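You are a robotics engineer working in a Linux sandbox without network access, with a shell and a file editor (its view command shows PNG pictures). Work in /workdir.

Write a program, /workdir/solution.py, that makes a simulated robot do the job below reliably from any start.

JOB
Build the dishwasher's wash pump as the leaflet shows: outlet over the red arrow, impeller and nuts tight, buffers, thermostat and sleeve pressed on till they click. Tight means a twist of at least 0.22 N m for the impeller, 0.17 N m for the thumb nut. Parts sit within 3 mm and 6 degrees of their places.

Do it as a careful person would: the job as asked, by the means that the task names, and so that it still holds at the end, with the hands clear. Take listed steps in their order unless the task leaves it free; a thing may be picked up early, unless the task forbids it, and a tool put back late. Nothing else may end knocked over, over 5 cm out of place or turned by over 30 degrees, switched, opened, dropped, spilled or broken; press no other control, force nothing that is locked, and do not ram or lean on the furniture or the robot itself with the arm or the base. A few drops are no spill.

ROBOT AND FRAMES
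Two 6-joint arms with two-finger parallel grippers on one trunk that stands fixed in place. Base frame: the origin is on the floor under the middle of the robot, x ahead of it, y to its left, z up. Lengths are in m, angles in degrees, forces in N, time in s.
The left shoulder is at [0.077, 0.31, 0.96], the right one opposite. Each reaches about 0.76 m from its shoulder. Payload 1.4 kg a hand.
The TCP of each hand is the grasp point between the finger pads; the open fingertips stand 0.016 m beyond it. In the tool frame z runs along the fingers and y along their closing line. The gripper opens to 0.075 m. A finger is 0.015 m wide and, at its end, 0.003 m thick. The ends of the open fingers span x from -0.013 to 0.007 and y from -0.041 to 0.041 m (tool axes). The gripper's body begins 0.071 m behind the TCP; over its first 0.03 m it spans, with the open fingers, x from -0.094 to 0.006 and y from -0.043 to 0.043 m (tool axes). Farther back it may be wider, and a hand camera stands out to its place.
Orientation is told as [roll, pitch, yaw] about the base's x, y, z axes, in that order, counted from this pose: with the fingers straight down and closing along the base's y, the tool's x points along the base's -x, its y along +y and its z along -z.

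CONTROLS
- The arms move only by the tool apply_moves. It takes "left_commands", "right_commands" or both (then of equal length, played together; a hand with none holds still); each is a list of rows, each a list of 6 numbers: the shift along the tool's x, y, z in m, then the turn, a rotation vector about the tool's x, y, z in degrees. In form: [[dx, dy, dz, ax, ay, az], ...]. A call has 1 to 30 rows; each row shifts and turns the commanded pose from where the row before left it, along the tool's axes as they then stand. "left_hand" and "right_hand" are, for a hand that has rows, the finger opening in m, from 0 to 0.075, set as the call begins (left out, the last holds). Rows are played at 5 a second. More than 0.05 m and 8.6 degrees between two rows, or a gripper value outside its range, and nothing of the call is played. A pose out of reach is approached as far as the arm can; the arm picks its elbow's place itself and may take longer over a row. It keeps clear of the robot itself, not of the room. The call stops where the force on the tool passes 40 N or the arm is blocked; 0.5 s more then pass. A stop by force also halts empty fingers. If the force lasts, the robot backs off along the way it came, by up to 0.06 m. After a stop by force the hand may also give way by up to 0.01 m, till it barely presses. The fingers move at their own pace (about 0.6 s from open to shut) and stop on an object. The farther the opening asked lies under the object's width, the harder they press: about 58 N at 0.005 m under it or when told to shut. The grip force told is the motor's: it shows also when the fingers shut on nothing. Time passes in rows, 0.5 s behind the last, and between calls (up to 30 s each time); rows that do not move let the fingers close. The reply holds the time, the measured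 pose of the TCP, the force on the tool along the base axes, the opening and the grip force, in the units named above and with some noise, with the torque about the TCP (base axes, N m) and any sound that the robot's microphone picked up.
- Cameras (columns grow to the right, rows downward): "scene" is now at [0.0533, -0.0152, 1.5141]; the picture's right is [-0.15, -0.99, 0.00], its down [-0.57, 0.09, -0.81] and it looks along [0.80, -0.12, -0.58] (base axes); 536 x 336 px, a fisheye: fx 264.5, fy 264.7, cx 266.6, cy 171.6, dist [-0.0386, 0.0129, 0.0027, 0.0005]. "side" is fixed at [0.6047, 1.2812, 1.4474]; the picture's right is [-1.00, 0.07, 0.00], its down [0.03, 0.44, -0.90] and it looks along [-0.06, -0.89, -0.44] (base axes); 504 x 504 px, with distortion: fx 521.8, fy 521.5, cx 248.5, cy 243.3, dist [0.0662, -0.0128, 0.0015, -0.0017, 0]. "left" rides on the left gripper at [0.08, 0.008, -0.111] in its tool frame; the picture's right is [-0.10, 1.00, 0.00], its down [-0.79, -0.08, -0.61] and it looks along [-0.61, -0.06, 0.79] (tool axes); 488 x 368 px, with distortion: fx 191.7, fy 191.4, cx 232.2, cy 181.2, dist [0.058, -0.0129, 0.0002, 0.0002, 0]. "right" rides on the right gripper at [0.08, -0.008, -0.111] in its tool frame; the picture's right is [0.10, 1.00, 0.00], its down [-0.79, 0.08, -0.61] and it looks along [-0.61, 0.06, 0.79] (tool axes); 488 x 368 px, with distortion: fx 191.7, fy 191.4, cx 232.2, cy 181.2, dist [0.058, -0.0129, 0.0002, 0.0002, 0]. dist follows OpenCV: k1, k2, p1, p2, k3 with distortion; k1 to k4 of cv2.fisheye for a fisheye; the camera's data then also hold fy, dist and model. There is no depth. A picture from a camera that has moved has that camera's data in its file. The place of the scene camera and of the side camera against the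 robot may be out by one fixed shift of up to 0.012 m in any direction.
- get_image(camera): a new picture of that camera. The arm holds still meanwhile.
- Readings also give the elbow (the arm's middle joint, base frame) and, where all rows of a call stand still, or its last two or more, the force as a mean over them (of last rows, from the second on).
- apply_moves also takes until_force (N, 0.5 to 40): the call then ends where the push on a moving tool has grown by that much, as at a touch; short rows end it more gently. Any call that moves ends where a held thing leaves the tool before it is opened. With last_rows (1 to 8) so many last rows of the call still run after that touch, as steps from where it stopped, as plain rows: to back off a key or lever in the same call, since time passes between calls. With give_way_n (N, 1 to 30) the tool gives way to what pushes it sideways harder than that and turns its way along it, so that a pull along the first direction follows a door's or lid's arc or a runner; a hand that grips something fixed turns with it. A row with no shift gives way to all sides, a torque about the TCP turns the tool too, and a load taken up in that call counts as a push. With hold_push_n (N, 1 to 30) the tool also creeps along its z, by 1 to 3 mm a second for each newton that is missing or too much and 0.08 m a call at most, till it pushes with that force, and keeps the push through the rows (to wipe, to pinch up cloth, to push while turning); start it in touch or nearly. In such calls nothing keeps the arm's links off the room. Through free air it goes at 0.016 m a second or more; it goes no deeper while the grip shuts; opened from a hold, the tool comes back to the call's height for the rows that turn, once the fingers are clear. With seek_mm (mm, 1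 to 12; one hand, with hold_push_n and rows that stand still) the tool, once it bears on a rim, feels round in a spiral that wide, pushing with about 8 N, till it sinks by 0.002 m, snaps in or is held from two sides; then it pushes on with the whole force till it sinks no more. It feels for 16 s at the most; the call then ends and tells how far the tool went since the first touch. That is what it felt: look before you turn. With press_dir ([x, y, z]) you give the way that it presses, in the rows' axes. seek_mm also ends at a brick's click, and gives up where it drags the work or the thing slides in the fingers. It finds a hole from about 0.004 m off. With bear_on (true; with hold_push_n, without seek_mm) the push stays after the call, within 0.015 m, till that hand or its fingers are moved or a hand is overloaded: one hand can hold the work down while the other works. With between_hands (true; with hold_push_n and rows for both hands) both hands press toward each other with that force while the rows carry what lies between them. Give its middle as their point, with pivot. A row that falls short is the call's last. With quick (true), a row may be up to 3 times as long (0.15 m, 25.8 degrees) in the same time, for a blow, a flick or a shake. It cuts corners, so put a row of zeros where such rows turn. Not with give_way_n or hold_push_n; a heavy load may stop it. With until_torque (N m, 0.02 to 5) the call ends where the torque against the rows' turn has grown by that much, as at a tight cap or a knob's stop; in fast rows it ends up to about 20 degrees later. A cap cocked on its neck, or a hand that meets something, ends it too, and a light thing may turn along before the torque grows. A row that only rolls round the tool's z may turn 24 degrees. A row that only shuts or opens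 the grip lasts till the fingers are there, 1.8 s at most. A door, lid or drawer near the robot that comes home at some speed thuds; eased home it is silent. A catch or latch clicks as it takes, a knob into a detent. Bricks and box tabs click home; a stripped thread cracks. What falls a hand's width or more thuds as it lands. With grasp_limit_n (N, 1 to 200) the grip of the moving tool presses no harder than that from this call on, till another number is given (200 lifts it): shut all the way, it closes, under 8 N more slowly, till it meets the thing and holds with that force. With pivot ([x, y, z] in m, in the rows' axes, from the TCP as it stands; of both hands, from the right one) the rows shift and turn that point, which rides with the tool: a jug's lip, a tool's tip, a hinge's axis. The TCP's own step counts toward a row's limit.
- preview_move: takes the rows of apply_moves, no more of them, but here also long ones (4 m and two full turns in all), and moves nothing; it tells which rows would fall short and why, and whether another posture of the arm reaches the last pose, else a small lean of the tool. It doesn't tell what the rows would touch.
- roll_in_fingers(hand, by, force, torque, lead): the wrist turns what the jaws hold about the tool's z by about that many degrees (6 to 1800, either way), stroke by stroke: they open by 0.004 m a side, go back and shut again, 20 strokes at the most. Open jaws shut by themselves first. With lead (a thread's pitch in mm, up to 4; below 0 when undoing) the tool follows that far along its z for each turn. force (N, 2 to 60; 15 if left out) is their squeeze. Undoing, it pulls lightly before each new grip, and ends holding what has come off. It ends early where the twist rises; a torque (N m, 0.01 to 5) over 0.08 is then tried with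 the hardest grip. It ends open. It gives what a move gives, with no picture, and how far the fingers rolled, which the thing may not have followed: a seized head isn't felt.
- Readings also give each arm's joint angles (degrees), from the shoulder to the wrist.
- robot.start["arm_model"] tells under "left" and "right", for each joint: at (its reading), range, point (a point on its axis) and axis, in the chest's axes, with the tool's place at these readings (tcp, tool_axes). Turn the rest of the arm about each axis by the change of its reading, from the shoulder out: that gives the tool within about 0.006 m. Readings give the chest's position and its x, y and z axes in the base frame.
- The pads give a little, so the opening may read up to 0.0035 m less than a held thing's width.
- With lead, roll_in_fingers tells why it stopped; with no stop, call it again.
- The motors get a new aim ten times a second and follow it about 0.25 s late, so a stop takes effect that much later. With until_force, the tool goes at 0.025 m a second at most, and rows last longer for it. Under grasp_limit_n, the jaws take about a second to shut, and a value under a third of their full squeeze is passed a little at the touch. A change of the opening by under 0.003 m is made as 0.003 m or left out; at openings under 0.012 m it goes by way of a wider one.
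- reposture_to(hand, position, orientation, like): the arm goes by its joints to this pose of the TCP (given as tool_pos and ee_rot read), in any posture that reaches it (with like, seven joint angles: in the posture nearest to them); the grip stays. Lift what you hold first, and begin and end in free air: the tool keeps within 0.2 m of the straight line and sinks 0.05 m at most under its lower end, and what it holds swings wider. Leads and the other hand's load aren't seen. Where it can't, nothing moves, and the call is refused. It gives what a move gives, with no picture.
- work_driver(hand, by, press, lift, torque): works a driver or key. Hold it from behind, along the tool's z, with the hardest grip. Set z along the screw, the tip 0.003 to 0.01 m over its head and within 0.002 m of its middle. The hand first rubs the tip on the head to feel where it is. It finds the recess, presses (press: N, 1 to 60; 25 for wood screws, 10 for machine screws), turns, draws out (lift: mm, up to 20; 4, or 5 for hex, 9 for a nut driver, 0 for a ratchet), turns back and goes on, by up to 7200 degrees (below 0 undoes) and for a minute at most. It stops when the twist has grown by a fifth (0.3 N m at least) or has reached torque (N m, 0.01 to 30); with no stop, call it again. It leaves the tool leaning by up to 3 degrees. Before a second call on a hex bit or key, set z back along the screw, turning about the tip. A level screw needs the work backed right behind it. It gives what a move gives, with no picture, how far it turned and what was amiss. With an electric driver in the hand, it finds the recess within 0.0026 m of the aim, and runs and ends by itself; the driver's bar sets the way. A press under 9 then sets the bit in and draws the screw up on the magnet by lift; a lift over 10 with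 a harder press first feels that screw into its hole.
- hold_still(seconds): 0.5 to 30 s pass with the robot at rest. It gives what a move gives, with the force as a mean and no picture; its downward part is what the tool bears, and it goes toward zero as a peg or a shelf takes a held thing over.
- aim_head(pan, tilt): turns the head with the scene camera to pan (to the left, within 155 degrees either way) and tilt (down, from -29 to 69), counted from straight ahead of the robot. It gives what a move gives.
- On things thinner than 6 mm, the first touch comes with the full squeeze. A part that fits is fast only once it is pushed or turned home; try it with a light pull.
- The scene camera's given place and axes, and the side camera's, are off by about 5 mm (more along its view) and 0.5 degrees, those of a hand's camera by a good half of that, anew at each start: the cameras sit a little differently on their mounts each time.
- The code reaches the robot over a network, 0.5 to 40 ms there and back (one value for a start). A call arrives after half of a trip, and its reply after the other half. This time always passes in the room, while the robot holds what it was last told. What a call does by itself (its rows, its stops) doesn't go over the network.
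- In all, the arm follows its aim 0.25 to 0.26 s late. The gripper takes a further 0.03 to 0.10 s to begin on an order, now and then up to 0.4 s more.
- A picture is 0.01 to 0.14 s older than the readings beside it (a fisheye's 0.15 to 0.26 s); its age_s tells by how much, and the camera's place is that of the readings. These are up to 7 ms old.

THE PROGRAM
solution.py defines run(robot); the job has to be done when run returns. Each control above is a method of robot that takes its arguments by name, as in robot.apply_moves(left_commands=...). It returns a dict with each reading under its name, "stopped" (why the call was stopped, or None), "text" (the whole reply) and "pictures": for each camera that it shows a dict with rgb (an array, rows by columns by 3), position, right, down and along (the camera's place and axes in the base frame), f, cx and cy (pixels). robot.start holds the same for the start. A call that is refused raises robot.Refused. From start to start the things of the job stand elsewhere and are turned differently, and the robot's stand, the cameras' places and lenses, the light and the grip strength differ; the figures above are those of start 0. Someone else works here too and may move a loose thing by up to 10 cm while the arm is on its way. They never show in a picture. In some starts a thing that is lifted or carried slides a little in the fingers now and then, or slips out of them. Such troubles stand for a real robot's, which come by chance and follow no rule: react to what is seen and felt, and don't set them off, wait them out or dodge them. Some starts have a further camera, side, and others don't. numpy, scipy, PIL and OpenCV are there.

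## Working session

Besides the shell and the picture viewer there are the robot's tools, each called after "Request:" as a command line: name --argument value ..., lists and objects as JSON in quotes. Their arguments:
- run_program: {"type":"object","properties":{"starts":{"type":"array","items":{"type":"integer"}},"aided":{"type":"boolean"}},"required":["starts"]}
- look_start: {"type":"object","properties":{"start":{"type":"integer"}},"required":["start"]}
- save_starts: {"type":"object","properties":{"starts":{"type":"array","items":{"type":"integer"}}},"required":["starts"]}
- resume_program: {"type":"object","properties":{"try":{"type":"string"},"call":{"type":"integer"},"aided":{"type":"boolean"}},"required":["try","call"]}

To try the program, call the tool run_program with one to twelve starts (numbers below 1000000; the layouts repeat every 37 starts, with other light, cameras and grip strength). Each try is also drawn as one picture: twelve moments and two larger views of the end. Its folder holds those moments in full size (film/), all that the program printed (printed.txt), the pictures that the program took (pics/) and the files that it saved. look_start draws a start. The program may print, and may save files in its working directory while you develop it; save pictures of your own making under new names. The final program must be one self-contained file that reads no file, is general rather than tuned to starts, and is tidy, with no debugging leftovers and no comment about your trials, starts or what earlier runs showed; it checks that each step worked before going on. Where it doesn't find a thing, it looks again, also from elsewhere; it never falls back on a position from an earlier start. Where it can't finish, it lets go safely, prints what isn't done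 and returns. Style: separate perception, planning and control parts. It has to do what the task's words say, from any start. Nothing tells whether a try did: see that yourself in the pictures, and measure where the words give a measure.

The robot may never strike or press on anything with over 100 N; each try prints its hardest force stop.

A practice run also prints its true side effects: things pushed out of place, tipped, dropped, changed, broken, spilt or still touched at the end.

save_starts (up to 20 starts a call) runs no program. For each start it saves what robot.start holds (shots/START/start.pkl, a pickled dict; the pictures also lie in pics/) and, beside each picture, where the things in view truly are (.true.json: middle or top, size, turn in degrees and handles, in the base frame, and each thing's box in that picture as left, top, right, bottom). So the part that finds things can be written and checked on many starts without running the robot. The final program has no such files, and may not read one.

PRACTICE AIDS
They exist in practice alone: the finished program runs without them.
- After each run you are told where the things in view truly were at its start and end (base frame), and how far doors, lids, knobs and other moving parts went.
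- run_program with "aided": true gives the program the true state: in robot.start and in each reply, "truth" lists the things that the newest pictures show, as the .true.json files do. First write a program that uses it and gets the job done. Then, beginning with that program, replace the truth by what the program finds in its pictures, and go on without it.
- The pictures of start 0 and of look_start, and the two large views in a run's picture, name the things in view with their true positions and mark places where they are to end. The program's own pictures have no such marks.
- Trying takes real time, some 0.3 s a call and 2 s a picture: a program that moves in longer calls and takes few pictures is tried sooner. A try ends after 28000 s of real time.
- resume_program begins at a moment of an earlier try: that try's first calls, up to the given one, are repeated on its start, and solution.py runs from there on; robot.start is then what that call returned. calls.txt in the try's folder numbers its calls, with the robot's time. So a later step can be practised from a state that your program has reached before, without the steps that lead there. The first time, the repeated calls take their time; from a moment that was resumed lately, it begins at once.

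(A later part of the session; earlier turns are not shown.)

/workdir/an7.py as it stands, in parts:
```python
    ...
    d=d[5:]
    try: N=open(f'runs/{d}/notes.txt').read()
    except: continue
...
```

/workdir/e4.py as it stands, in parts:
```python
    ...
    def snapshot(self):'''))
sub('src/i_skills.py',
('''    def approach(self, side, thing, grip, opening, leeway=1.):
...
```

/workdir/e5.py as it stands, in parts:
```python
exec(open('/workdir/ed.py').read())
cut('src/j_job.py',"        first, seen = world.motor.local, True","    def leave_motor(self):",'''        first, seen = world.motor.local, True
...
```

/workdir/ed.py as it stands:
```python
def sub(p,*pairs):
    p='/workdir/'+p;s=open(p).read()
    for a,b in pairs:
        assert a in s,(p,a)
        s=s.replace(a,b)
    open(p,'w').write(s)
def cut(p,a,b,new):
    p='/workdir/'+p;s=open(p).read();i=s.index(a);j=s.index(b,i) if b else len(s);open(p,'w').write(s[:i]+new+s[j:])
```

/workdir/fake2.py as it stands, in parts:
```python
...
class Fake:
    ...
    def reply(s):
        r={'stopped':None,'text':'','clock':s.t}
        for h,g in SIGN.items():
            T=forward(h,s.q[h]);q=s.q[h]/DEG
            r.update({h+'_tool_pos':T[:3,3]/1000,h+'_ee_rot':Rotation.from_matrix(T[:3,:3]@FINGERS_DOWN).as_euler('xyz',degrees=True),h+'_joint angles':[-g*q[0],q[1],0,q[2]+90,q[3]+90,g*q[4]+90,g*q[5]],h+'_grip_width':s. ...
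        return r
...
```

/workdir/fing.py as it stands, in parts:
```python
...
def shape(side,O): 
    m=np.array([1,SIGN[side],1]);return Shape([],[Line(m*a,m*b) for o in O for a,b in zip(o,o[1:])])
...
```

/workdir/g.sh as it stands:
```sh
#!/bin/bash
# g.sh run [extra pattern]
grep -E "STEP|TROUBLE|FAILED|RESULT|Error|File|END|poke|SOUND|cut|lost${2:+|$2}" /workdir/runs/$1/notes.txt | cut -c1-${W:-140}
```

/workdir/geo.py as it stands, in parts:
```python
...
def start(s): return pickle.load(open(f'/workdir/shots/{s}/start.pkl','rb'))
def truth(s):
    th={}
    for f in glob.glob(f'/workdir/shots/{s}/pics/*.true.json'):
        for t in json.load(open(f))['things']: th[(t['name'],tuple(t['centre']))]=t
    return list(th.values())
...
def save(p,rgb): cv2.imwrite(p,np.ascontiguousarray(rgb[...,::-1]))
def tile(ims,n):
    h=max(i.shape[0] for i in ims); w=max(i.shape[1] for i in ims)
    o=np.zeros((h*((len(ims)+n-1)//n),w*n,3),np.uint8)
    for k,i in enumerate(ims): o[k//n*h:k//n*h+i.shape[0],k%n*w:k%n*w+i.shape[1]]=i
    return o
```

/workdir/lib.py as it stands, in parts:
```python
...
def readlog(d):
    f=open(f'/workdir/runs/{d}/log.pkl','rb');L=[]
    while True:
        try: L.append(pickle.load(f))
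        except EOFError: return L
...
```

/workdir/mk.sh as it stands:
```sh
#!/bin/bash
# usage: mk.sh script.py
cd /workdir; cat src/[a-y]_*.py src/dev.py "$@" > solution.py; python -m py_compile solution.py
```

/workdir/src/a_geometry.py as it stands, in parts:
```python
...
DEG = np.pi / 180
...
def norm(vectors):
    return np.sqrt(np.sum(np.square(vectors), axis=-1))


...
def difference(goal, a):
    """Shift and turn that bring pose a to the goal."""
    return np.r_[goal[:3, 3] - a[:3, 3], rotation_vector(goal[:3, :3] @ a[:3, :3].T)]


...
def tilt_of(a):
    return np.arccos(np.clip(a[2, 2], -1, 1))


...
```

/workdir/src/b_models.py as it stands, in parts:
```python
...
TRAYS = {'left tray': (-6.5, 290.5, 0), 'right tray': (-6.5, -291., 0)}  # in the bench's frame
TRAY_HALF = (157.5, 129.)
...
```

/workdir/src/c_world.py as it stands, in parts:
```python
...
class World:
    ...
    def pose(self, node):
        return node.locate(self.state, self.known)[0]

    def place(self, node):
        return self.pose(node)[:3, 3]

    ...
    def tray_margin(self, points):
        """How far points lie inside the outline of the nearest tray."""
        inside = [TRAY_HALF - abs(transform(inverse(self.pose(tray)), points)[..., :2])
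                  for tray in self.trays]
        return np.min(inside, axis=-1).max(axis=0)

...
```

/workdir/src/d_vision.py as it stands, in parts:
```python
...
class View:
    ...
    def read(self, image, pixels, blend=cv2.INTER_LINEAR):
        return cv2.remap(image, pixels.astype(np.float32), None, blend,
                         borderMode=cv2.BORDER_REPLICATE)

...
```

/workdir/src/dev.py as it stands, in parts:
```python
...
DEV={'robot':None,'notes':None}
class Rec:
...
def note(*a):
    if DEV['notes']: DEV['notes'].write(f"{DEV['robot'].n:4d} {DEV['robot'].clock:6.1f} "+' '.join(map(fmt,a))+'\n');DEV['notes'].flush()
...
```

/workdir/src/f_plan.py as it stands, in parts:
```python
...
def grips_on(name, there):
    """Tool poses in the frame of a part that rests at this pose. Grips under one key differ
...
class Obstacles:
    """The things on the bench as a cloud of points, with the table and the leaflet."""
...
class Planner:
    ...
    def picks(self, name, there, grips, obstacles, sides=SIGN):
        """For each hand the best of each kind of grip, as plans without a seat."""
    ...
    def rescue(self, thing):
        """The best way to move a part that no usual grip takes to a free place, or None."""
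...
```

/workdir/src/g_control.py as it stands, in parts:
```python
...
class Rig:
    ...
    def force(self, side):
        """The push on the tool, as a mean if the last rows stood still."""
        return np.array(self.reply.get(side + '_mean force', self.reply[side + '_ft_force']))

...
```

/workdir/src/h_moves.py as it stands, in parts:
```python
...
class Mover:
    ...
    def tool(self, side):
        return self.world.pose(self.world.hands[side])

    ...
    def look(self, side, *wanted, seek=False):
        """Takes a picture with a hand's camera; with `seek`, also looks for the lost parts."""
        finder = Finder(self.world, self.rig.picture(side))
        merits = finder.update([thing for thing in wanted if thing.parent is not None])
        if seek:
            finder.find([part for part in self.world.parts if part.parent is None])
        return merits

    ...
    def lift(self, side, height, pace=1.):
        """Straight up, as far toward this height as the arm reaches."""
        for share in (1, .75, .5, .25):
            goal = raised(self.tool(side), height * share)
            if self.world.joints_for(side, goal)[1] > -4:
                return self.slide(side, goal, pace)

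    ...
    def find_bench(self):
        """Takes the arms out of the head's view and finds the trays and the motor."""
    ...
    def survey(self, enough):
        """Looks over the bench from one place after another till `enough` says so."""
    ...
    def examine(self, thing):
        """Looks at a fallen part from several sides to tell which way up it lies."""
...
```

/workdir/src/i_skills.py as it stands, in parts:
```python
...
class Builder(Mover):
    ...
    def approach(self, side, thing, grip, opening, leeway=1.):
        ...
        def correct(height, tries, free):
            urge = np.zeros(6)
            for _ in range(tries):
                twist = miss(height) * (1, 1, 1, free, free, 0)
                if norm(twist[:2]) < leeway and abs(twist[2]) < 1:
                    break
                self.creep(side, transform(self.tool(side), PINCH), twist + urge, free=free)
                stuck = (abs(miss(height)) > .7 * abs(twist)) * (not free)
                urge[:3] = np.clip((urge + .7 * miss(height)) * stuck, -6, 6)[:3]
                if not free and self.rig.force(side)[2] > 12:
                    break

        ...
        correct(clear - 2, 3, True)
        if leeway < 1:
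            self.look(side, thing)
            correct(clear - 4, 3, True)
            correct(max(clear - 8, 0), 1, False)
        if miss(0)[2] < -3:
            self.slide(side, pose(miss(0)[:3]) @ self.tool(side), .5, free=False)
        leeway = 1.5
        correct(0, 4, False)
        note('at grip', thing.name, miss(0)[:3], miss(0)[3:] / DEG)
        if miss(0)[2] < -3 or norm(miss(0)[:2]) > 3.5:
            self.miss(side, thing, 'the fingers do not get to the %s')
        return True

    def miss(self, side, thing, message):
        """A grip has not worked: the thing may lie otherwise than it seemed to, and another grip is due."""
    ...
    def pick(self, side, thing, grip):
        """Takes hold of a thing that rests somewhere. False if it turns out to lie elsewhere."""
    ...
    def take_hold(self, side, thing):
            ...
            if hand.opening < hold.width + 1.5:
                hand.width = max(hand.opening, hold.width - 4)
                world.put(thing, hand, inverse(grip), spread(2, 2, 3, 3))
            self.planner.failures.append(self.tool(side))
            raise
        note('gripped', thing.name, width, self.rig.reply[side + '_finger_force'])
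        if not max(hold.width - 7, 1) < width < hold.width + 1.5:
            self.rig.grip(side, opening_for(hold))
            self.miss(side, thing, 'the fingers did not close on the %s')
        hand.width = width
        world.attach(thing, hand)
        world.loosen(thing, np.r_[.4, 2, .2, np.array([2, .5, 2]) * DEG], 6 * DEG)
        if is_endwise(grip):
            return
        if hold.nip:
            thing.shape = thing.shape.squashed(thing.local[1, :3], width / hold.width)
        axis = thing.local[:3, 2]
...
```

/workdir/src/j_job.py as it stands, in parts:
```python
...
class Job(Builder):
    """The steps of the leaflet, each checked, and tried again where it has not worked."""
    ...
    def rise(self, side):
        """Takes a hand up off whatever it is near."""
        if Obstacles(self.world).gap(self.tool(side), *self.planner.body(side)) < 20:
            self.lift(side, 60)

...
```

View /workdir/v/a.png

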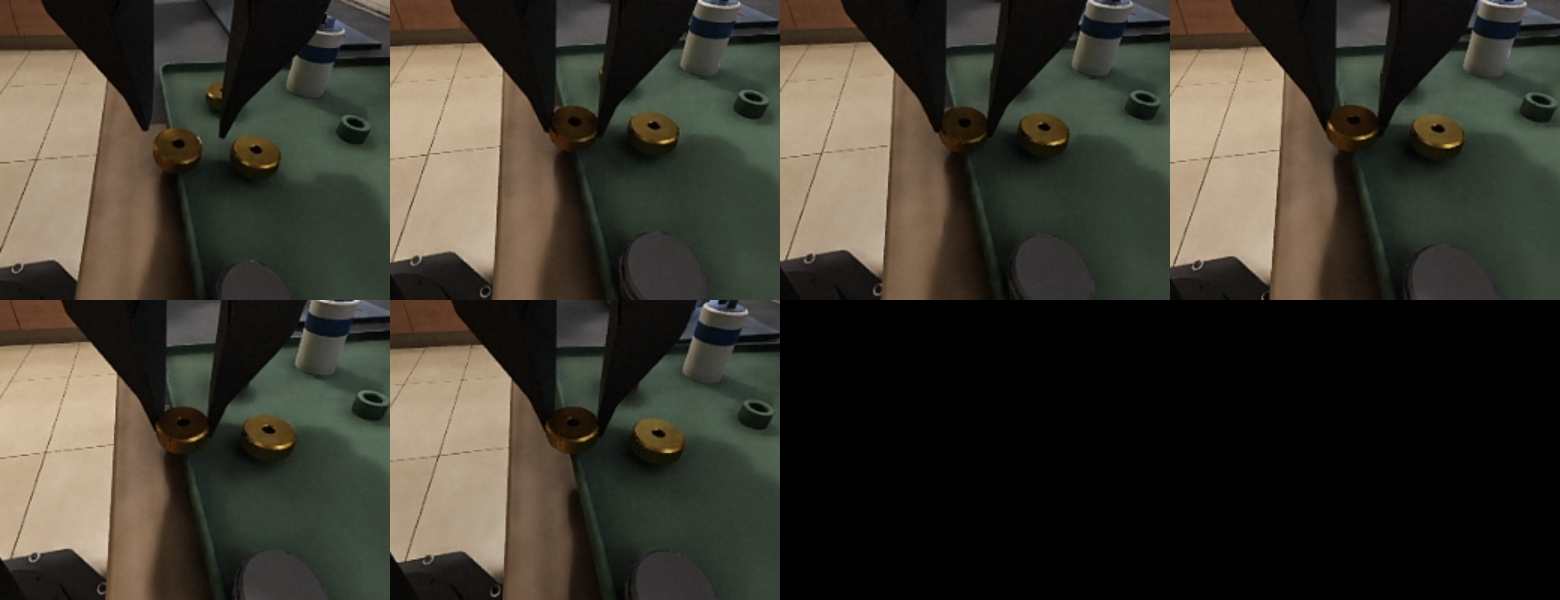

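```bash
cd /workdir; export OMP_NUM_THREADS=1 OPENBLAS_NUM_THREADS=1; cat > an14.py <<'E'
from lib import *
import collections
D=collections.defaultdict(list)
for d in sorted(glob.glob('runs/017_*')+glob.glob('runs/015_*')):
    d=d[5:];L=readlog(d);side=name=g=None
    for l in open(f'runs/{d}/notes.txt'):
        p=l.split()
        if len(p)>3 and p[2]=='plan': side='left' if 'left' in p else 'right';name=' '.join(p[3:p.index(side)])
        if len(p)>3 and p[2]=='gripped': g=int(p[0])
        if len(p)>3 and p[2:4]==['in','hand']:
            n=int(p[0]);r=L[n-1][2];r1=L[g+1][2]
            D[name].append((r[side+'_ft_force'][2],(r[side+'_tool_pos'][2]-L[g][2][side+'_tool_pos'][2])*1000,d[2]+'_'+d[9:],n))
for k,v in D.items():
    v.sort();print(k,len(v),[(a,round(b),c) for a,b,c,_ in v[:4]],'median',v[len(v)//2][0],'least lift',sorted(round(x[1]) for x in v)[:4])
E
python an14.py
```

```text
buffer 36 [(-3.8, 34, '7_70'), (-3.4, 36, '7_44'), (-3.1, 35, '7_47'), (-3.1, 35, '7_59')] median -2.2 least lift [26, 28, 31, 32]
capacitor 21 [(-2.6, 34, '7_51'), (-2.5, 34, '7_47'), (-2.5, 36, '7_47'), (-2.4, 36, '7_47')] median -1.9 least lift [23, 24, 26, 26]
slinger 16 [(-2.6, 36, '7_60'), (-2.4, 36, '7_51'), (-2.1, 36, '5_2'), (-2.1, 36, '7_57')] median -1.5 least lift [34, 35, 35, 35]
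seal plate 16 [(-2.8, 30, '7_46'), (-2.5, 25, '5_15'), (-2.5, 33, '7_43'), (-2.2, 31, '7_68')] median -2.0 least lift [23, 25, 26, 29]
seal seat 16 [(-2.9, 37, '7_38'), (-2.3, 35, '7_59'), (-2.3, 36, '7_43'), (-2.3, 38, '7_57')] median -1.8 least lift [33, 34, 35, 35]
spring seal 20 [(-9.9, 19, '5_9'), (-9.6, 21, '5_9'), (-9.0, 18, '5_9'), (-3.6, 32, '7_51')] median -1.7 least lift [18, 19, 21, 32]
impeller 16 [(-3.4, 34, '7_51'), (-2.7, 33, '7_60'), (-2.7, 36, '7_46'), (-2.3, 33, '7_38')] median -1.8 least lift [33, 33, 34, 34]
gasket 17 [(-2.1, 31, '7_68'), (-2.1, 36, '7_44'), (-1.8, 33, '5_15'), (-1.8, 34, '7_51')] median -1.4 least lift [31, 31, 32, 33]
heater tube 17 [(-3.4, 34, '7_47'), (-3.1, 35, '7_59'), (-2.7, 33, '5_9'), (-2.7, 33, '7_38')] median -2.4 least lift [29, 29, 30, 32]
guide ring 19 [(-3.5, 37, '7_51'), (-2.9, 35, '7_51'), (-2.9, 35, '7_60'), (-2.5, 33, '5_22')] median -1.8 least lift [33, 34, 34, 35]
housing 16 [(-4.1, 27, '7_47'), (-3.9, 29, '7_44'), (-3.7, 25, '7_46'), (-3.4, 27, '5_7')] median -2.8 least lift [14, 17, 20, 21]
nut 48 [(-12.7, 2, '7_68'), (-7.5, 14, '5_22'), (-6.3, 28, '7_51'), (-6.1, 17, '5_22')] median -2.4 least lift [2, 11, 14, 17]
thermostat 11 [(-3.1, 38, '7_60'), (-2.4, 31, '7_70'), (-2.1, 33, '7_70'), (-1.8, 39, '5_9')] median -1.7 least lift [31, 33, 33, 33]
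sleeve 10 [(-2.7, 23, '7_70'), (-2.4, 29, '7_38'), (-2.2, 30, '7_46'), (-1.9, 24, '5_9')] median -1.9 least lift [23, 24, 28, 28]
clamp ring 10 [(-2.6, 34, '7_60'), (-2.4, 31, '7_70'), (-2.4, 32, '7_47'), (-2.4, 38, '7_70')] median -2.0 least lift [31, 32, 32, 32]
```

```bash
cd /workdir; export OMP_NUM_THREADS=1 OPENBLAS_NUM_THREADS=1; W=170 ./g.sh 015_start9 'plan|gripped|in hand|astray' | sed -n '/STEP 6/,/STEP 7/p' | head -50; echo; W=170 ./g.sh 017_start68 'plan|gripped|in hand|astray|at grip' | sed -n '/STEP 12/,$p' | grep -v "gripped nut" | head -40; python - <<'E'
from lib import *
for s in range(37):
    T=truth(s);c={t['name']:np.array(t['centre'])*1000 for t in T}
    if 'heater tube' not in c: continue
    o=c['heater tube']-(-47,360,0)
    for t in T:
        p=np.array(t['centre'])*1000-o
        m=max(np.min(TRAY_HALF-abs(p-v)[:2]) for v in TRAYS.values())
        r=max(t['size'][:2])*500
        if t['name']!='wash motor' and (abs(m-1.5)<r+.5 and r<20 or 2<t['tilt']<80): print(s,t['name'],'margin',round(m,1),'tilt',t['tilt'],t['foot_top_z'],t['centre'])
E
```

```text
 403  441.1 STEP 6 spring seal 704.47 50.89
 403  441.1 plan spring seal left 20.13 motor lean 15.00
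 410  449.3 gripped spring seal 21.60 34.70
 412  450.4 in hand [-3.05 -0.04 -1.62] [-0.04 -0.96 -0.88]
 453  485.2 RESULT spring seal merit 0.66 [-1.11  0.34 -6.77] [-0.7  -2.01 -0.01] z 71.73 TRUE [-1.   0.2] z 71..86 yaw 253.0 tilt 2 myaw -79.0
 453  485.2 plan spring seal left 17.12 motor lean 15.00
 461  493.4 gripped spring seal 20.60 34.40
 463  494.5 in hand [-3.42 -0.05 -3.05] [-0.14 -0.81  0.02]
 498  523.5 RESULT spring seal merit 0.61 [-0.69  0.22 -7.52] [ 1.44 -1.02 -0.  ] z 70.98 TRUE [-1.   0.2] z 71..86 yaw 246.0 tilt 1 myaw -79.0
 498  523.5 plan spring seal left 16.77 motor lean 15.00
 509  533.3 TROUBLE the fingers came down on something
 514  541.2 plan spring seal left 16.52 motor lean 15.00
 524  554.2 gripped spring seal 20.40 34.50
 526  555.4 in hand [-1.44  0.07  0.28] [ 0.31 -0.07  0.06]
 563  586.7 RESULT spring seal merit 0.62 [-0.86  0.36 -7.48] [-4.81 -3.82  0.11] z 71.02 TRUE [-1.   0.2] z 70..86 yaw 249.0 tilt 3 myaw -79.0
 563  586.7 plan spring seal left 15.98 motor lean 22.00
 573  597.2 gripped spring seal 21.60 34.90
 575  598.4 in hand [ 0.89 -0.    1.34] [-0.01 -1.84 -0.57]
 612  629.1 RESULT spring seal merit 0.67 [ -0.08  -0.25 -11.29] [-0.23 -1.22 -0.  ] z 67.21 TRUE [0. 0.] z 67..81 yaw -98.0 tilt 1 myaw -79.0
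 612  629.1 plan spring seal left 14.69 motor lean 15.00
 623  640.2 cut stopped in row 1 (left hand): the force on the tool passed its limit at 40 N (the readings are from after the stop); the commanded pose is now the measure
 624  640.9 TROUBLE stopped in row 1 (left hand): the force on the tool passed its limit at 40 N (the readings are from after the stop); the commanded pose is now the mea
 625  643.3 cut stopped in row 4 (left hand): the held thing left the tool; the commanded pose is now the measured one []
 626  644.0 TROUBLE stopped in row 4 (left hand): the held thing left the tool; the commanded pose is now the measured one
 630  650.6 plan spring seal left 14.50 motor lean 15.00
 636  659.7 plan spring seal left 13.99 motor lean 15.00
 645  669.9 gripped spring seal 28.80 34.90
 646  671.0 TROUBLE the fingers did not close on the spring seal
 651  679.0 plan spring seal left 13.88 motor lean 15.00
 663  693.8 gripped spring seal 28.30 33.50
 664  694.7 TROUBLE the fingers did not close on the spring seal
 664  694.7 FAILED 6 the fingers did not close on the spring seal
 669  702.6 STEP 7 impeller 1296.62 81.07

 775  869.7 STEP 12 nut 1842.90 132.13
 775  869.7 plan nut right 17.03 motor lean 22.00
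 778  875.0 plan nut right 17.06 motor lean 22.00
 786  884.0 at grip nut [-1.17  0.12 -0.22] [-0.27  0.66 -0.24]
 789  886.2 in hand [ 0.76  0.05 -0.29] [0.02 1.85 0.64]
 882 1041.0 RESULT nut merit 0.60 [-0.63  0.13 -0.68] [ 1.09 -4.24  0.04] z 117.32 
 882 1041.0 STEP 13 nut 2648.53 144.28
 882 1041.0 plan nut right 8.12 motor lean 36.00
 885 1047.1 cut None [('right hand out of reach, approached as far as the arm can', "row 3 (row 3: the arm would meet the robot's body; short by 0.006 m and 2.0 degrees)"
 886 1047.8 TROUBLE a move fell short
 891 1055.1 plan nut right 6.68 motor lean 42.00
 895 1060.5 lost nut 0.25
 897 1062.2 plan nut right 8.72 motor lean 36.00
 907 1070.8 at grip nut [ 2.87 -0.2   0.94] [-1.11 -3.96  4.16]
 910 1073.1 in hand [-2.28 -0.12 -0.68] [-2.04 -1.38 -5.7 ]
 934 1095.4 cut None [('right hand out of reach, approached as far as the arm can', 'row 7 (row 7: the arm would meet the other arm; short by 0.001 m and 3.0 degrees)')]
 935 1096.2 TROUBLE a move fell short
 938 1099.1 cut None [('right hand out of reach, approached as far as the arm can', 'row 2 (row 2: the arm would meet the other arm; short by 0.006 m and 0.0 degrees)')]
 939 1099.8 TROUBLE a move fell short
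 940 1100.6 cut None [('right hand out of reach, approached as far as the arm can', 'row 1 (row 1: the arm would meet the other arm; short by 0.008 m and 0.0 degrees)')]
 941 1101.3 TROUBLE a move fell short
 942 1102.0 cut None [('right hand out of reach, approached as far as the arm can', 'row 1 (row 1: the arm would meet the other arm; short by 0.008 m and 0.0 degrees)')]
 943 1102.7 TROUBLE a move fell short
 944 1103.5 cut None [('right hand out of reach, approached as far as the arm can', 'row 1 (row 1: the arm would meet the other arm; short by 0.008 m and 0.0 degrees)')]
 945 1104.2 TROUBLE a move fell short
 946 1104.9 cut None [('right hand out of reach, approached as far as the arm can', 'row 1 (row 1: the arm would meet the other arm; short by 0.009 m and 0.0 degrees)')]
 947 1105.6 TROUBLE a move fell short
 948 1106.3 cut None [('right hand out of reach, approached as far as the arm can', 'row 1 (row 1: the arm would meet the other arm; short by 0.007 m and 0.0 degrees)')]
 949 1107.1 TROUBLE a move fell short
 950 1107.8 cut None [('right hand out of reach, approached as far as the arm can', 'row 1 (row 1: the arm would meet the other arm; short by 0.008 m and 0.0 degrees)')]
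 951 1108.5 TROUBLE a move fell short
 952 1109.2 cut None [('right hand out of reach, approached as far as the arm can', 'row 1 (row 1: the arm would meet the other arm; short by 0.008 m and 0.0 degrees)')]
 953 1110.0 TROUBLE a move fell short
 954 1110.7 cut None [('right hand out of reach, approached as far as the arm can', 'row 1 (row 1: the arm would meet the other arm; short by 0.007 m and 0.0 degrees)')]
 955 1111.4 TROUBLE a move fell short
 956 1112.1 cut None [('right hand out of reach, approached as far as the arm can', 'row 1 (row 1: the arm would meet the other arm; short by 0.007 m and 0.0 degrees)')]
 957 1112.8 TROUBLE a move fell short
 957 1112.8 FAILED 13 a move fell short
 958 1113.6 cut None [('right hand out of reach, approached as far as the arm can', 'row 1 (row 1: the arm would meet the other arm; short by 0.008 m and 0.0 degrees)')]
 960 1115.0 cut None [('right hand out of reach, approached as far as the arm can', 'row 1 (row 1: the arm would meet the other arm; short by 0.008 m and 0.0 degrees)')]
5 slinger ring margin -1.0 tilt 2 [0.745, 0.754] [0.355, 0.364, 0.749]
8 thumb nut margin 14.0 tilt 0 [0.744, 0.758] [0.37, -0.336, 0.751]
21 seal seat margin -1.0 tilt 0 [0.745, 0.757] [0.305, 0.275, 0.751]
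21 thumb nut margin 13.0 tilt 0 [0.744, 0.758] [0.319, -0.295, 0.751]
22 thumb nut margin -1.0 tilt 7 [0.744, 0.762] [0.355, -0.152, 0.753]
25 thumb nut margin 12.0 tilt 0 [0.744, 0.758] [0.368, -0.219, 0.751]
31 thumb nut margin -22.0 tilt 40 [0.733, 0.765] [0.284, -0.274, 0.749]
35 thumb nut margin 13.0 tilt 0 [0.744, 0.758] [0.369, -0.172, 0.751]
```

```bash
cd /workdir; export OMP_NUM_THREADS=1 OPENBLAS_NUM_THREADS=1; ls runs | sed 's/_start/ /' | awk '{a[$2%37]=a[$2%37]" "$1} END{for(k in a) print k":"a[k]}' | sort -n | tr '\n' ';'; python - <<'E'
from lib import *
ims=[]
for s,name in ((5,'slinger ring'),(21,'seal seat'),(22,'thumb nut'),(31,'thumb nut')):
    S=start(s)
    for cam in ('left','right','scene','side'):
        try: T=json.load(open(glob.glob(f'shots/{s}/pics/*{cam}.true.json')[0]))
        except Exception as e: continue
        T=T if isinstance(T,list) else T.get('things',T)
        c=[t for t in T if t['name']==name]
        if not c: continue
        t=min(c,key=lambda t:t['centre'][0]);b=t['box'];im=S['pictures'][cam]['rgb'];x,y=(b[0]+b[2])//2,(b[1]+b[3])//2;r=22
        p=np.pad(im,((r,r),(r,r),(0,0)))[y:y+2*r,x:x+2*r];p=cv2.resize(p,(260,260),interpolation=cv2.INTER_CUBIC);cv2.putText(p,f'{s} {cam}',(3,14),0,.5,(255,255,0));ims.append(p)
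save('v/a.png',tile(ims,5))
E
```

```text
0: 016 018;1: 003 004 005 006 017;2: 007 009 010 012 014 015 016;3: 007 009 010 011 012 014 016 018;4: 011 013 016;6: 017;7: 011 012 014 015 016 017;8: 008;9: 013 014 015 016 017 018;10: 017;11: 008 016;12: 016;14: 017;15: 008 009 010 011 012 013 014 015 016 018;16: 017;20: 008 016 017 019;21: 011;22: 008 015 017 019 020 021 022;23: 017;29: 008 009 010 016;31: 008 017;33: 008 017;35: 016;Traceback (most recent call last):
  File "<stdin>", line 11, in <module>
KeyError: 'box'
```

View /workdir/v/a.png

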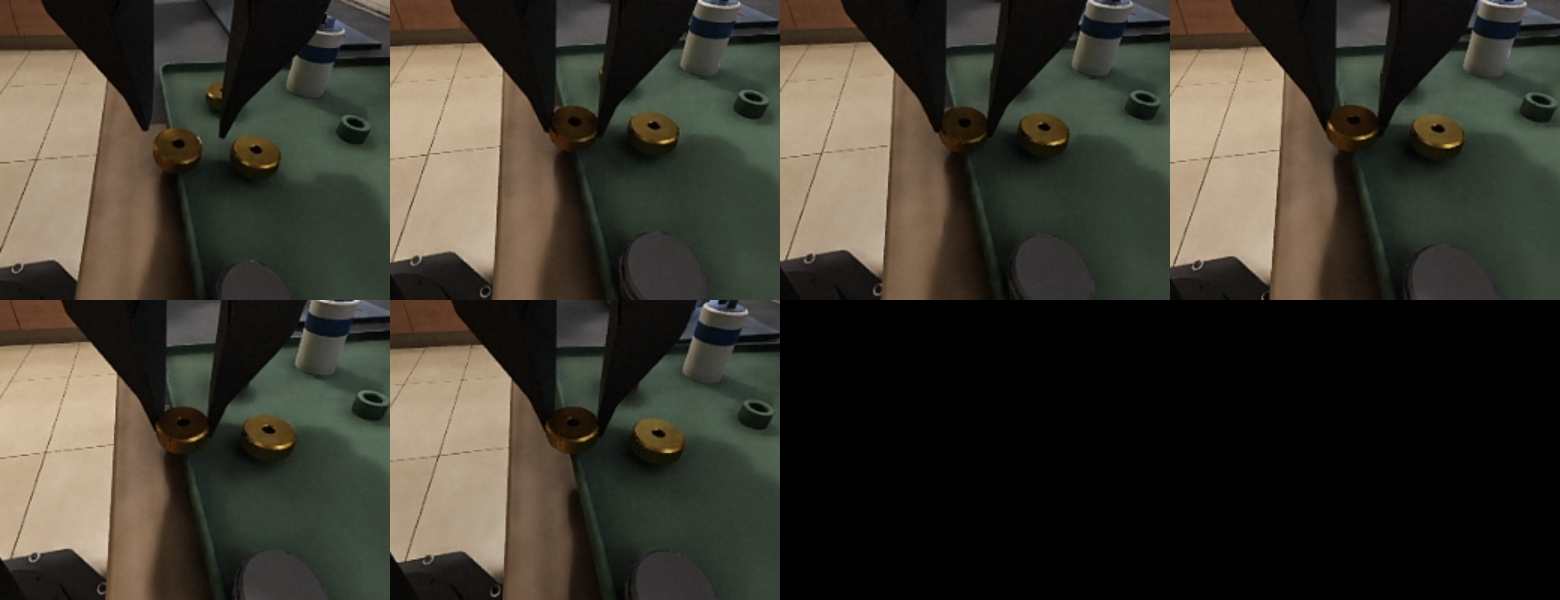

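```bash
cd /workdir; export OMP_NUM_THREADS=1 OPENBLAS_NUM_THREADS=1; cat > e6.py <<'E'
exec(open('/workdir/ed.py').read())
sub('src/i_skills.py',
("urge[:3] = np.clip((urge + .7 * miss(height)) * stuck, -6, 6)[:3]","urge[:3] = np.clip(((urge + .7 * miss(height)) * stuck)[:3], -6, (6, 6, 0))"),
("""        correct(0, 4, False)
        note('at grip', thing.name, miss(0)[:3], miss(0)[3:] / DEG)
        if miss(0)[2] < -3 or norm(miss(0)[:2]) > 3.5:
            self.miss(side, thing, 'the fingers do not get to the %s')
        return True

    def miss(self""","""        for tries in (4, 2):
            correct(0, tries, False)
            note('at grip', thing.name, miss(0)[:3], miss(0)[3:] / DEG, self.rig.force(side))
            if miss(0)[2] > -3 and norm(miss(0)[:2]) < 3.5:
                return True
            if self.rig.force(side)[2] > 8:
                break
        self.give_up_grip(side, thing, 'the fingers do not get to the %s')

    def give_up_grip(self"""),
("self.miss(side, thing, 'the fingers did not","self.give_up_grip(side, thing, 'the fingers did not"))
E
python e6.py; cat > x11.py <<'E'

def run(robot):
    robot=Rec(robot);job=Job(robot);w=DEV['world']=job.world;rig=job.rig
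    try:
        job.find_bench();job.survey(lambda:all(p.parent is not None for p in w.parts))
        for t in w.parts:
            if t.parent: note(t.name,w.place(t),w.tray_margin(w.place(t)),tilt_of(t.local)/DEG)
        nut=min([t for t in w.parts if t.parent and t.shape.radius<13],key=lambda t:abs(w.tray_margin(w.place(t)))-tilt_of(t.local)/DEG*(t.name=='nut'))
        job.examine(nut)
        for k in range(3):
            plan=max(job.planner.picks(nut.name,w.pose(nut),grips_on(nut.name,w.pose(nut)),Obstacles(w,[nut])),key=lambda p:p.score,default=None) or job.planner.rescue(nut);side=plan.side
            note('plan',nut.name,side,tilt_of(-plan.grip)/DEG,(w.pose(nut)@plan.grip)[:3,1],plan.seat is not None)
            if job.pick(side,nut,plan.grip): break
            job.rise(side)
        start=job.tool(side)
        for h in (12,25):
            job.lift(side,h);note('lifted',rig.force(side),difference(job.tool(side),start)/np.repeat([1,DEG],3),w.hands[side].opening);job.look(side,nut)
    except Exception: note(traceback.format_exc())
    note('END',time.time()-robot.t,time.process_time())
E
./mk.sh x11.py
```

```text
(no output)
```

Request:
run_program --starts '[5,21,31]'

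```text
start 5: the program ran to its end; ended at 48 s after 25 calls; force stops 0; side effects: none; picture: runs/023_start5/film.png
truly, at the start (base frame, m): wash motor middle [0.52, 0.02, 0.804], turned -90.0 degrees; slinger ring middle [0.355, 0.364, 0.749], turned 0.0 degrees; seal plate middle [0.598, 0.365, 0.751], turned -90.0 degrees; seal seat middle [0.395, 0.35, 0.75], turned -90.0 degrees; spring seal middle [0.395, 0.298, 0.751], turned -90.0 degrees; housing gasket middle [0.608, 0.238, 0.754], turned -90.0 degrees; heater tube middle [0.473, 0.38, 0.758], turned -90.0 degrees; guide ring middle [0.488, 0.275, 0.754], turned -90.0 degrees; pump housing middle [0.598, -0.228, 0.781], turned -90.0 degrees; clamp ring middle [0.538, -0.355, 0.75], turned -90.0 degrees; motor capacitor middle [0.468, -0.182, 0.774], turned -90.0 degrees; impeller middle [0.408, 0.23, 0.753], turned -90.0 degrees; thumb nut middle [0.395, -0.2, 0.751], turned -90.0 degrees; thumb nut middle [0.34, -0.22, 0.747], turned -84.0 degrees; thumb nut middle [0.395, -0.32, 0.751], turned -90.0 degrees; thermostat middle [0.443, -0.242, 0.751], turned -37.0 degrees
truly, at the end (base frame, m): wash motor middle [0.52, 0.02, 0.804], turned -90.0 degrees; slinger ring middle [0.355, 0.364, 0.749], turned 0.0 degrees; seal plate middle [0.598, 0.365, 0.751], turned -90.0 degrees; seal seat middle [0.395, 0.35, 0.75], turned -90.0 degrees; spring seal middle [0.395, 0.298, 0.751], turned -90.0 degrees; housing gasket middle [0.608, 0.238, 0.754], turned -90.0 degrees; heater tube middle [0.473, 0.38, 0.758], turned -90.0 degrees; guide ring middle [0.488, 0.275, 0.754], turned -90.0 degrees; pump housing middle [0.598, -0.228, 0.781], turned -90.0 degrees; clamp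 ring middle [0.538, -0.355, 0.75], turned -90.0 degrees; motor capacitor middle [0.468, -0.182, 0.774], turned -90.0 degrees; impeller middle [0.408, 0.23, 0.753], turned -90.0 degrees; thumb nut middle [0.395, -0.2, 0.751], turned -90.0 degrees; thumb nut middle [0.34, -0.22, 0.747], turned -84.0 degrees; thumb nut middle [0.395, -0.32, 0.751], turned -90.0 degrees; thermostat middle [0.443, -0.242, 0.751], turned -37.0 degrees

start 21: the program ran to its end; ended at 45 s after 26 calls; force stops 0; side effects: wp seat is still touched; picture: runs/023_start21/film.png
truly, at the start (base frame, m): wash motor middle [0.47, -0.03, 0.804], turned -90.0 degrees; slinger ring middle [0.345, 0.35, 0.748], turned -90.0 degrees; seal plate middle [0.548, 0.315, 0.751], turned -90.0 degrees; seal seat middle [0.305, 0.275, 0.751], turned -46.0 degrees; spring seal middle [0.345, 0.248, 0.751], turned -90.0 degrees; housing gasket middle [0.558, 0.188, 0.754], turned -90.0 degrees; heater tube middle [0.423, 0.33, 0.758], turned -90.0 degrees; guide ring middle [0.438, 0.225, 0.754], turned -90.0 degrees; pump housing middle [0.548, -0.278, 0.781], turned -90.0 degrees; clamp ring middle [0.488, -0.405, 0.75], turned -90.0 degrees; motor capacitor middle [0.418, -0.232, 0.774], turned -90.0 degrees; impeller middle [0.358, 0.18, 0.752], turned -90.0 degrees; thumb nut middle [0.345, -0.25, 0.751], turned -90.0 degrees; thumb nut middle [0.319, -0.295, 0.751], turned 140.0 degrees; thumb nut middle [0.29, -0.366, 0.747], turned 165.0 degrees; thermostat middle [0.288, -0.436, 0.747], turned 30.0 degrees
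truly, at the end (base frame, m): wash motor middle [0.47, -0.03, 0.804], turned -90.0 degrees; slinger ring middle [0.344, 0.35, 0.778], turned -90.0 degrees; seal plate middle [0.546, 0.314, 0.759], turned -90.0 degrees; seal seat middle [0.304, 0.275, 0.785], turned -46.0 degrees; spring seal middle [0.344, 0.248, 0.78], turned -90.0 degrees; housing gasket middle [0.556, 0.187, 0.761], turned -90.0 degrees; heater tube middle [0.423, 0.33, 0.779], turned -90.0 degrees; guide ring middle [0.437, 0.225, 0.773], turned -90.0 degrees; pump housing middle [0.548, -0.278, 0.781], turned -90.0 degrees; clamp ring middle [0.488, -0.405, 0.75], turned -90.0 degrees; motor capacitor middle [0.418, -0.232, 0.774], turned -90.0 degrees; impeller middle [0.357, 0.18, 0.78], turned -90.0 degrees; thumb nut middle [0.345, -0.25, 0.751], turned -90.0 degrees; thumb nut middle [0.319, -0.295, 0.751], turned 140.0 degrees; thumb nut middle [0.29, -0.366, 0.747], turned 165.0 degrees; thermostat middle [0.288, -0.436, 0.747], turned 30.0 degrees

start 31: the program ran to its end; ended at 113 s after 74 calls; force stops 0; side effects: wp sensor is still touched; picture: runs/023_start31/film.png
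truly, at the start (base frame, m): wash motor middle [0.47, -0.03, 0.804], turned -90.0 degrees; slinger ring middle [0.345, 0.35, 0.748], turned -90.0 degrees; seal plate middle [0.548, 0.315, 0.751], turned -90.0 degrees; seal seat middle [0.345, 0.3, 0.75], turned -90.0 degrees; spring seal middle [0.345, 0.248, 0.751], turned -90.0 degrees; housing gasket middle [0.558, 0.188, 0.754], turned -90.0 degrees; heater tube middle [0.423, 0.33, 0.758], turned -90.0 degrees; guide ring middle [0.438, 0.225, 0.754], turned -90.0 degrees; pump housing middle [0.548, -0.278, 0.781], turned -90.0 degrees; clamp ring middle [0.488, -0.405, 0.75], turned -90.0 degrees; motor capacitor middle [0.418, -0.232, 0.774], turned -90.0 degrees; impeller middle [0.358, 0.18, 0.752], turned -90.0 degrees; thumb nut middle [0.345, -0.25, 0.751], turned -90.0 degrees; thumb nut middle [0.284, -0.274, 0.749], turned 25.0 degrees; thumb nut middle [0.286, -0.351, 0.747], turned 106.0 degrees; thermostat middle [0.329, -0.381, 0.751], turned 121.0 degrees
truly, at the end (base frame, m): wash motor middle [0.47, -0.03, 0.804], turned -90.0 degrees; slinger ring middle [0.345, 0.35, 0.748], turned -90.0 degrees; seal plate middle [0.548, 0.315, 0.751], turned -90.0 degrees; seal seat middle [0.345, 0.3, 0.75], turned -90.0 degrees; spring seal middle [0.345, 0.248, 0.751], turned -90.0 degrees; housing gasket middle [0.558, 0.188, 0.754], turned -90.0 degrees; heater tube middle [0.423, 0.33, 0.758], turned -90.0 degrees; guide ring middle [0.438, 0.225, 0.754], turned -90.0 degrees; pump housing middle [0.548, -0.278, 0.781], turned -90.0 degrees; clamp ring middle [0.488, -0.405, 0.75], turned -90.0 degrees; motor capacitor middle [0.418, -0.232, 0.774], turned -90.0 degrees; impeller middle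 [0.358, 0.18, 0.752], turned -90.0 degrees; thumb nut middle [0.345, -0.25, 0.751], turned -90.0 degrees; thumb nut middle [0.284, -0.274, 0.749], turned 25.0 degrees; thumb nut middle [0.286, -0.351, 0.747], turned 106.0 degrees; thermostat middle [0.329, -0.382, 0.788], turned 174.0 degrees
```

```bash
cd /workdir; for s in 5 21 31; do grep -v "creep\|survey\|turns" runs/023_start$s/notes.txt | cut -c1-220 | sed -n '/clamp ring \[/,$p'; done; python - <<'E'
from lib import *
ims=[]
for s in (5,21,31):
  L=readlog(f'023_start{s}');own=[]
  for n,(name,kw,r) in enumerate(L):
    if name=='get_image': own.append(cv2.resize(np.ascontiguousarray(r['pictures'][kw['camera']]['rgb'][::-1,::-1][130:310,150:360]),None,fx=1.45,fy=1.45))
  ims+=own[-5:]
save('v/a.png',tile(ims,5))
E
```

```text
  18   29.2 clamp ring [ 551.01 -356.47  743.87] 42.36 0.10
  18   29.2 buffer [ 351.34 -379.96  740.03] -17.09 0.13
  18   29.2 nut [ 409.02 -322.46  743.89] 40.59 0.15
  18   29.2 nut [ 354.51 -221.78  740.01] -13.93 0.07
  20   33.7 look right {}
  20   33.7 rests buffer [(np.float64(0.4), 90, -169), (np.float64(0.38), 90, 5), (np.float64(0.26), 180, 0), (np.float64(0.25), 16, -15), (np.float64(0.24), 0, 0)]
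  22   36.9 look right {}
  22   36.9 rests buffer [(np.float64(0.54), 16, -15), (np.float64(0.54), 90, -169), (np.float64(0.51), 90, 5), (np.float64(0.42), 180, 0), (np.float64(0.36), 0, 0)]
  25   48.1 refit housing 0.37 0.46 [-0.85  1.05  0.08  0.01  0.02  0.05]
  25   48.1 look left {}
  25   48.1 rests buffer [(np.float64(0.67), 16, -15), (np.float64(0.62), 90, -169), (np.float64(0.6), 90, 5), (np.float64(0.52), 180, 0), (np.float64(0.45), 0, 0)]
  25   48.1 examined buffer None 
  25   48.1 Traceback (most recent call last):
  File "solution.py", line 3159, in run
    plan=max(job.planner.picks(nut.name,w.pose(nut),grips_on(nut.name,w.pose(nut)),Obstacles(w,[nut])),key=lambda p:p.score,default=None) or job.planner.rescue(nut);side=plan.side
                                                                                                                                                                          ^^^^^^^^^
AttributeError: 'NoneType' object has no attribute 'side'

  25   48.1 END 71.24 17.64
   9   11.7 clamp ring [ 478.75 -407.76  743.97] 42.42 0.02
   9   11.7 buffer [ 399.44 -526.69  740.03] -77.12 0.08
   9   11.7 nut [ 282.16 -367.7   739.99] -13.83 0.07
   9   11.7 nut [ 311.97 -296.07  743.95] 15.42 0.11
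  11   23.7 look left {}
  11   23.7 rests seal seat [(np.float64(0.49), 1, -36), (np.float64(0.24), 90, 116), (np.float64(0.23), 178, 77), (np.float64(0.17), 90, -63)]
  13   29.2 look left {}
  13   29.2 rests seal seat [(np.float64(0.82), 1, -4), (np.float64(0.41), 179, 129), (np.float64(0.38), 90, 116), (np.float64(0.29), 90, -63)]
  13   29.2 examined seal seat [[  0.02   0.     1.  ]
 [304.99 277.97 743.68]] 
  13   29.2 plan seal seat left 15.00 [ 0.97  0.26 -0.02] False
  15   35.8 refit seal seat 0.16 0.61 [-1.71 -3.71 -0.07 -0.04  0.02  0.  ]
  15   35.8 look left {seal seat:0.61}
  17   37.2 look left {seal seat:0.53}
  21   40.7 at grip seal seat [1.37 0.22 0.65] [-0.19  0.38  0.25] [-1.2 -0.4  2. ]
  22   42.2 gripped seal seat 19.00 31.90
  23   43.2 lifted [ 1.6 -0.9 -5.7] [ 1.08  0.42 10.74  0.11 -0.11  0.04] 19.00
  24   43.2 refit spring seal 0.21 0.45 [ 1.38 -7.9   0.03 -0.01  0.03 -0.  ]
  24   43.2 refit gasket 0.25 0.48 [-4.83  3.93  0.03 -0.02  0.04  0.  ]
  24   43.2 look left {seal seat:0.35}
  25   44.5 lifted [ 2.2  0.  -6.2] [-1.95  2.34 33.03  0.44  0.69  0.88] 19.00
  26   44.5 look left {seal seat:0.30}
  26   44.5 END 76.07 15.08
  57   89.4 clamp ring [ 490.58 -408.23  743.7 ] 44.79 0.09
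  57   89.4 buffer [ 415.27 -405.33  743.73] 47.19 0.09
  57   89.4 nut [ 288.37 -352.58  739.79] -21.36 0.09
  59   96.2 look right {}
  59   96.2 rests thermostat [(np.float64(0.69), 90, -58), (np.float64(0.51), 90, 121), (np.float64(0.46), 1, 33)]
  61  100.5 look right {}
  61  100.5 rests thermostat [(np.float64(1.21), 90, -58), (np.float64(0.87), 90, 121), (np.float64(0.62), 0, 35)]
  61  100.5 examined thermostat [[   0.54   -0.84   -0.01]
 [ 324.71 -372.77  751.13]] 
  61  100.5 plan thermostat right 70.67 [ 0.84  0.54 -0.  ] False
  63  104.9 look right {thermostat:0.50}
  65  106.3 look right {thermostat:0.41}
  69  110.0 at grip thermostat [ 0.96 -0.39 -0.75] [-0.33 -0.78  0.81] [0.1 0.6 1.1]
  70  111.2 gripped thermostat 12.90 55.20
  71  112.1 lifted [ 1.4  0.5 -2.1] [ 0.6  -0.77 13.6  -0.28 -0.26 -0.07] 12.90
  72  112.1 look right {thermostat:0.51}
  73  113.2 lifted [ 1.9 -1.4 -1.5] [ 1.05 -1.19 37.16 -0.35 -0.17 -0.54] 12.90
  74  113.2 look right {thermostat:0.51}
  74  113.2 END 152.27 27.43
```

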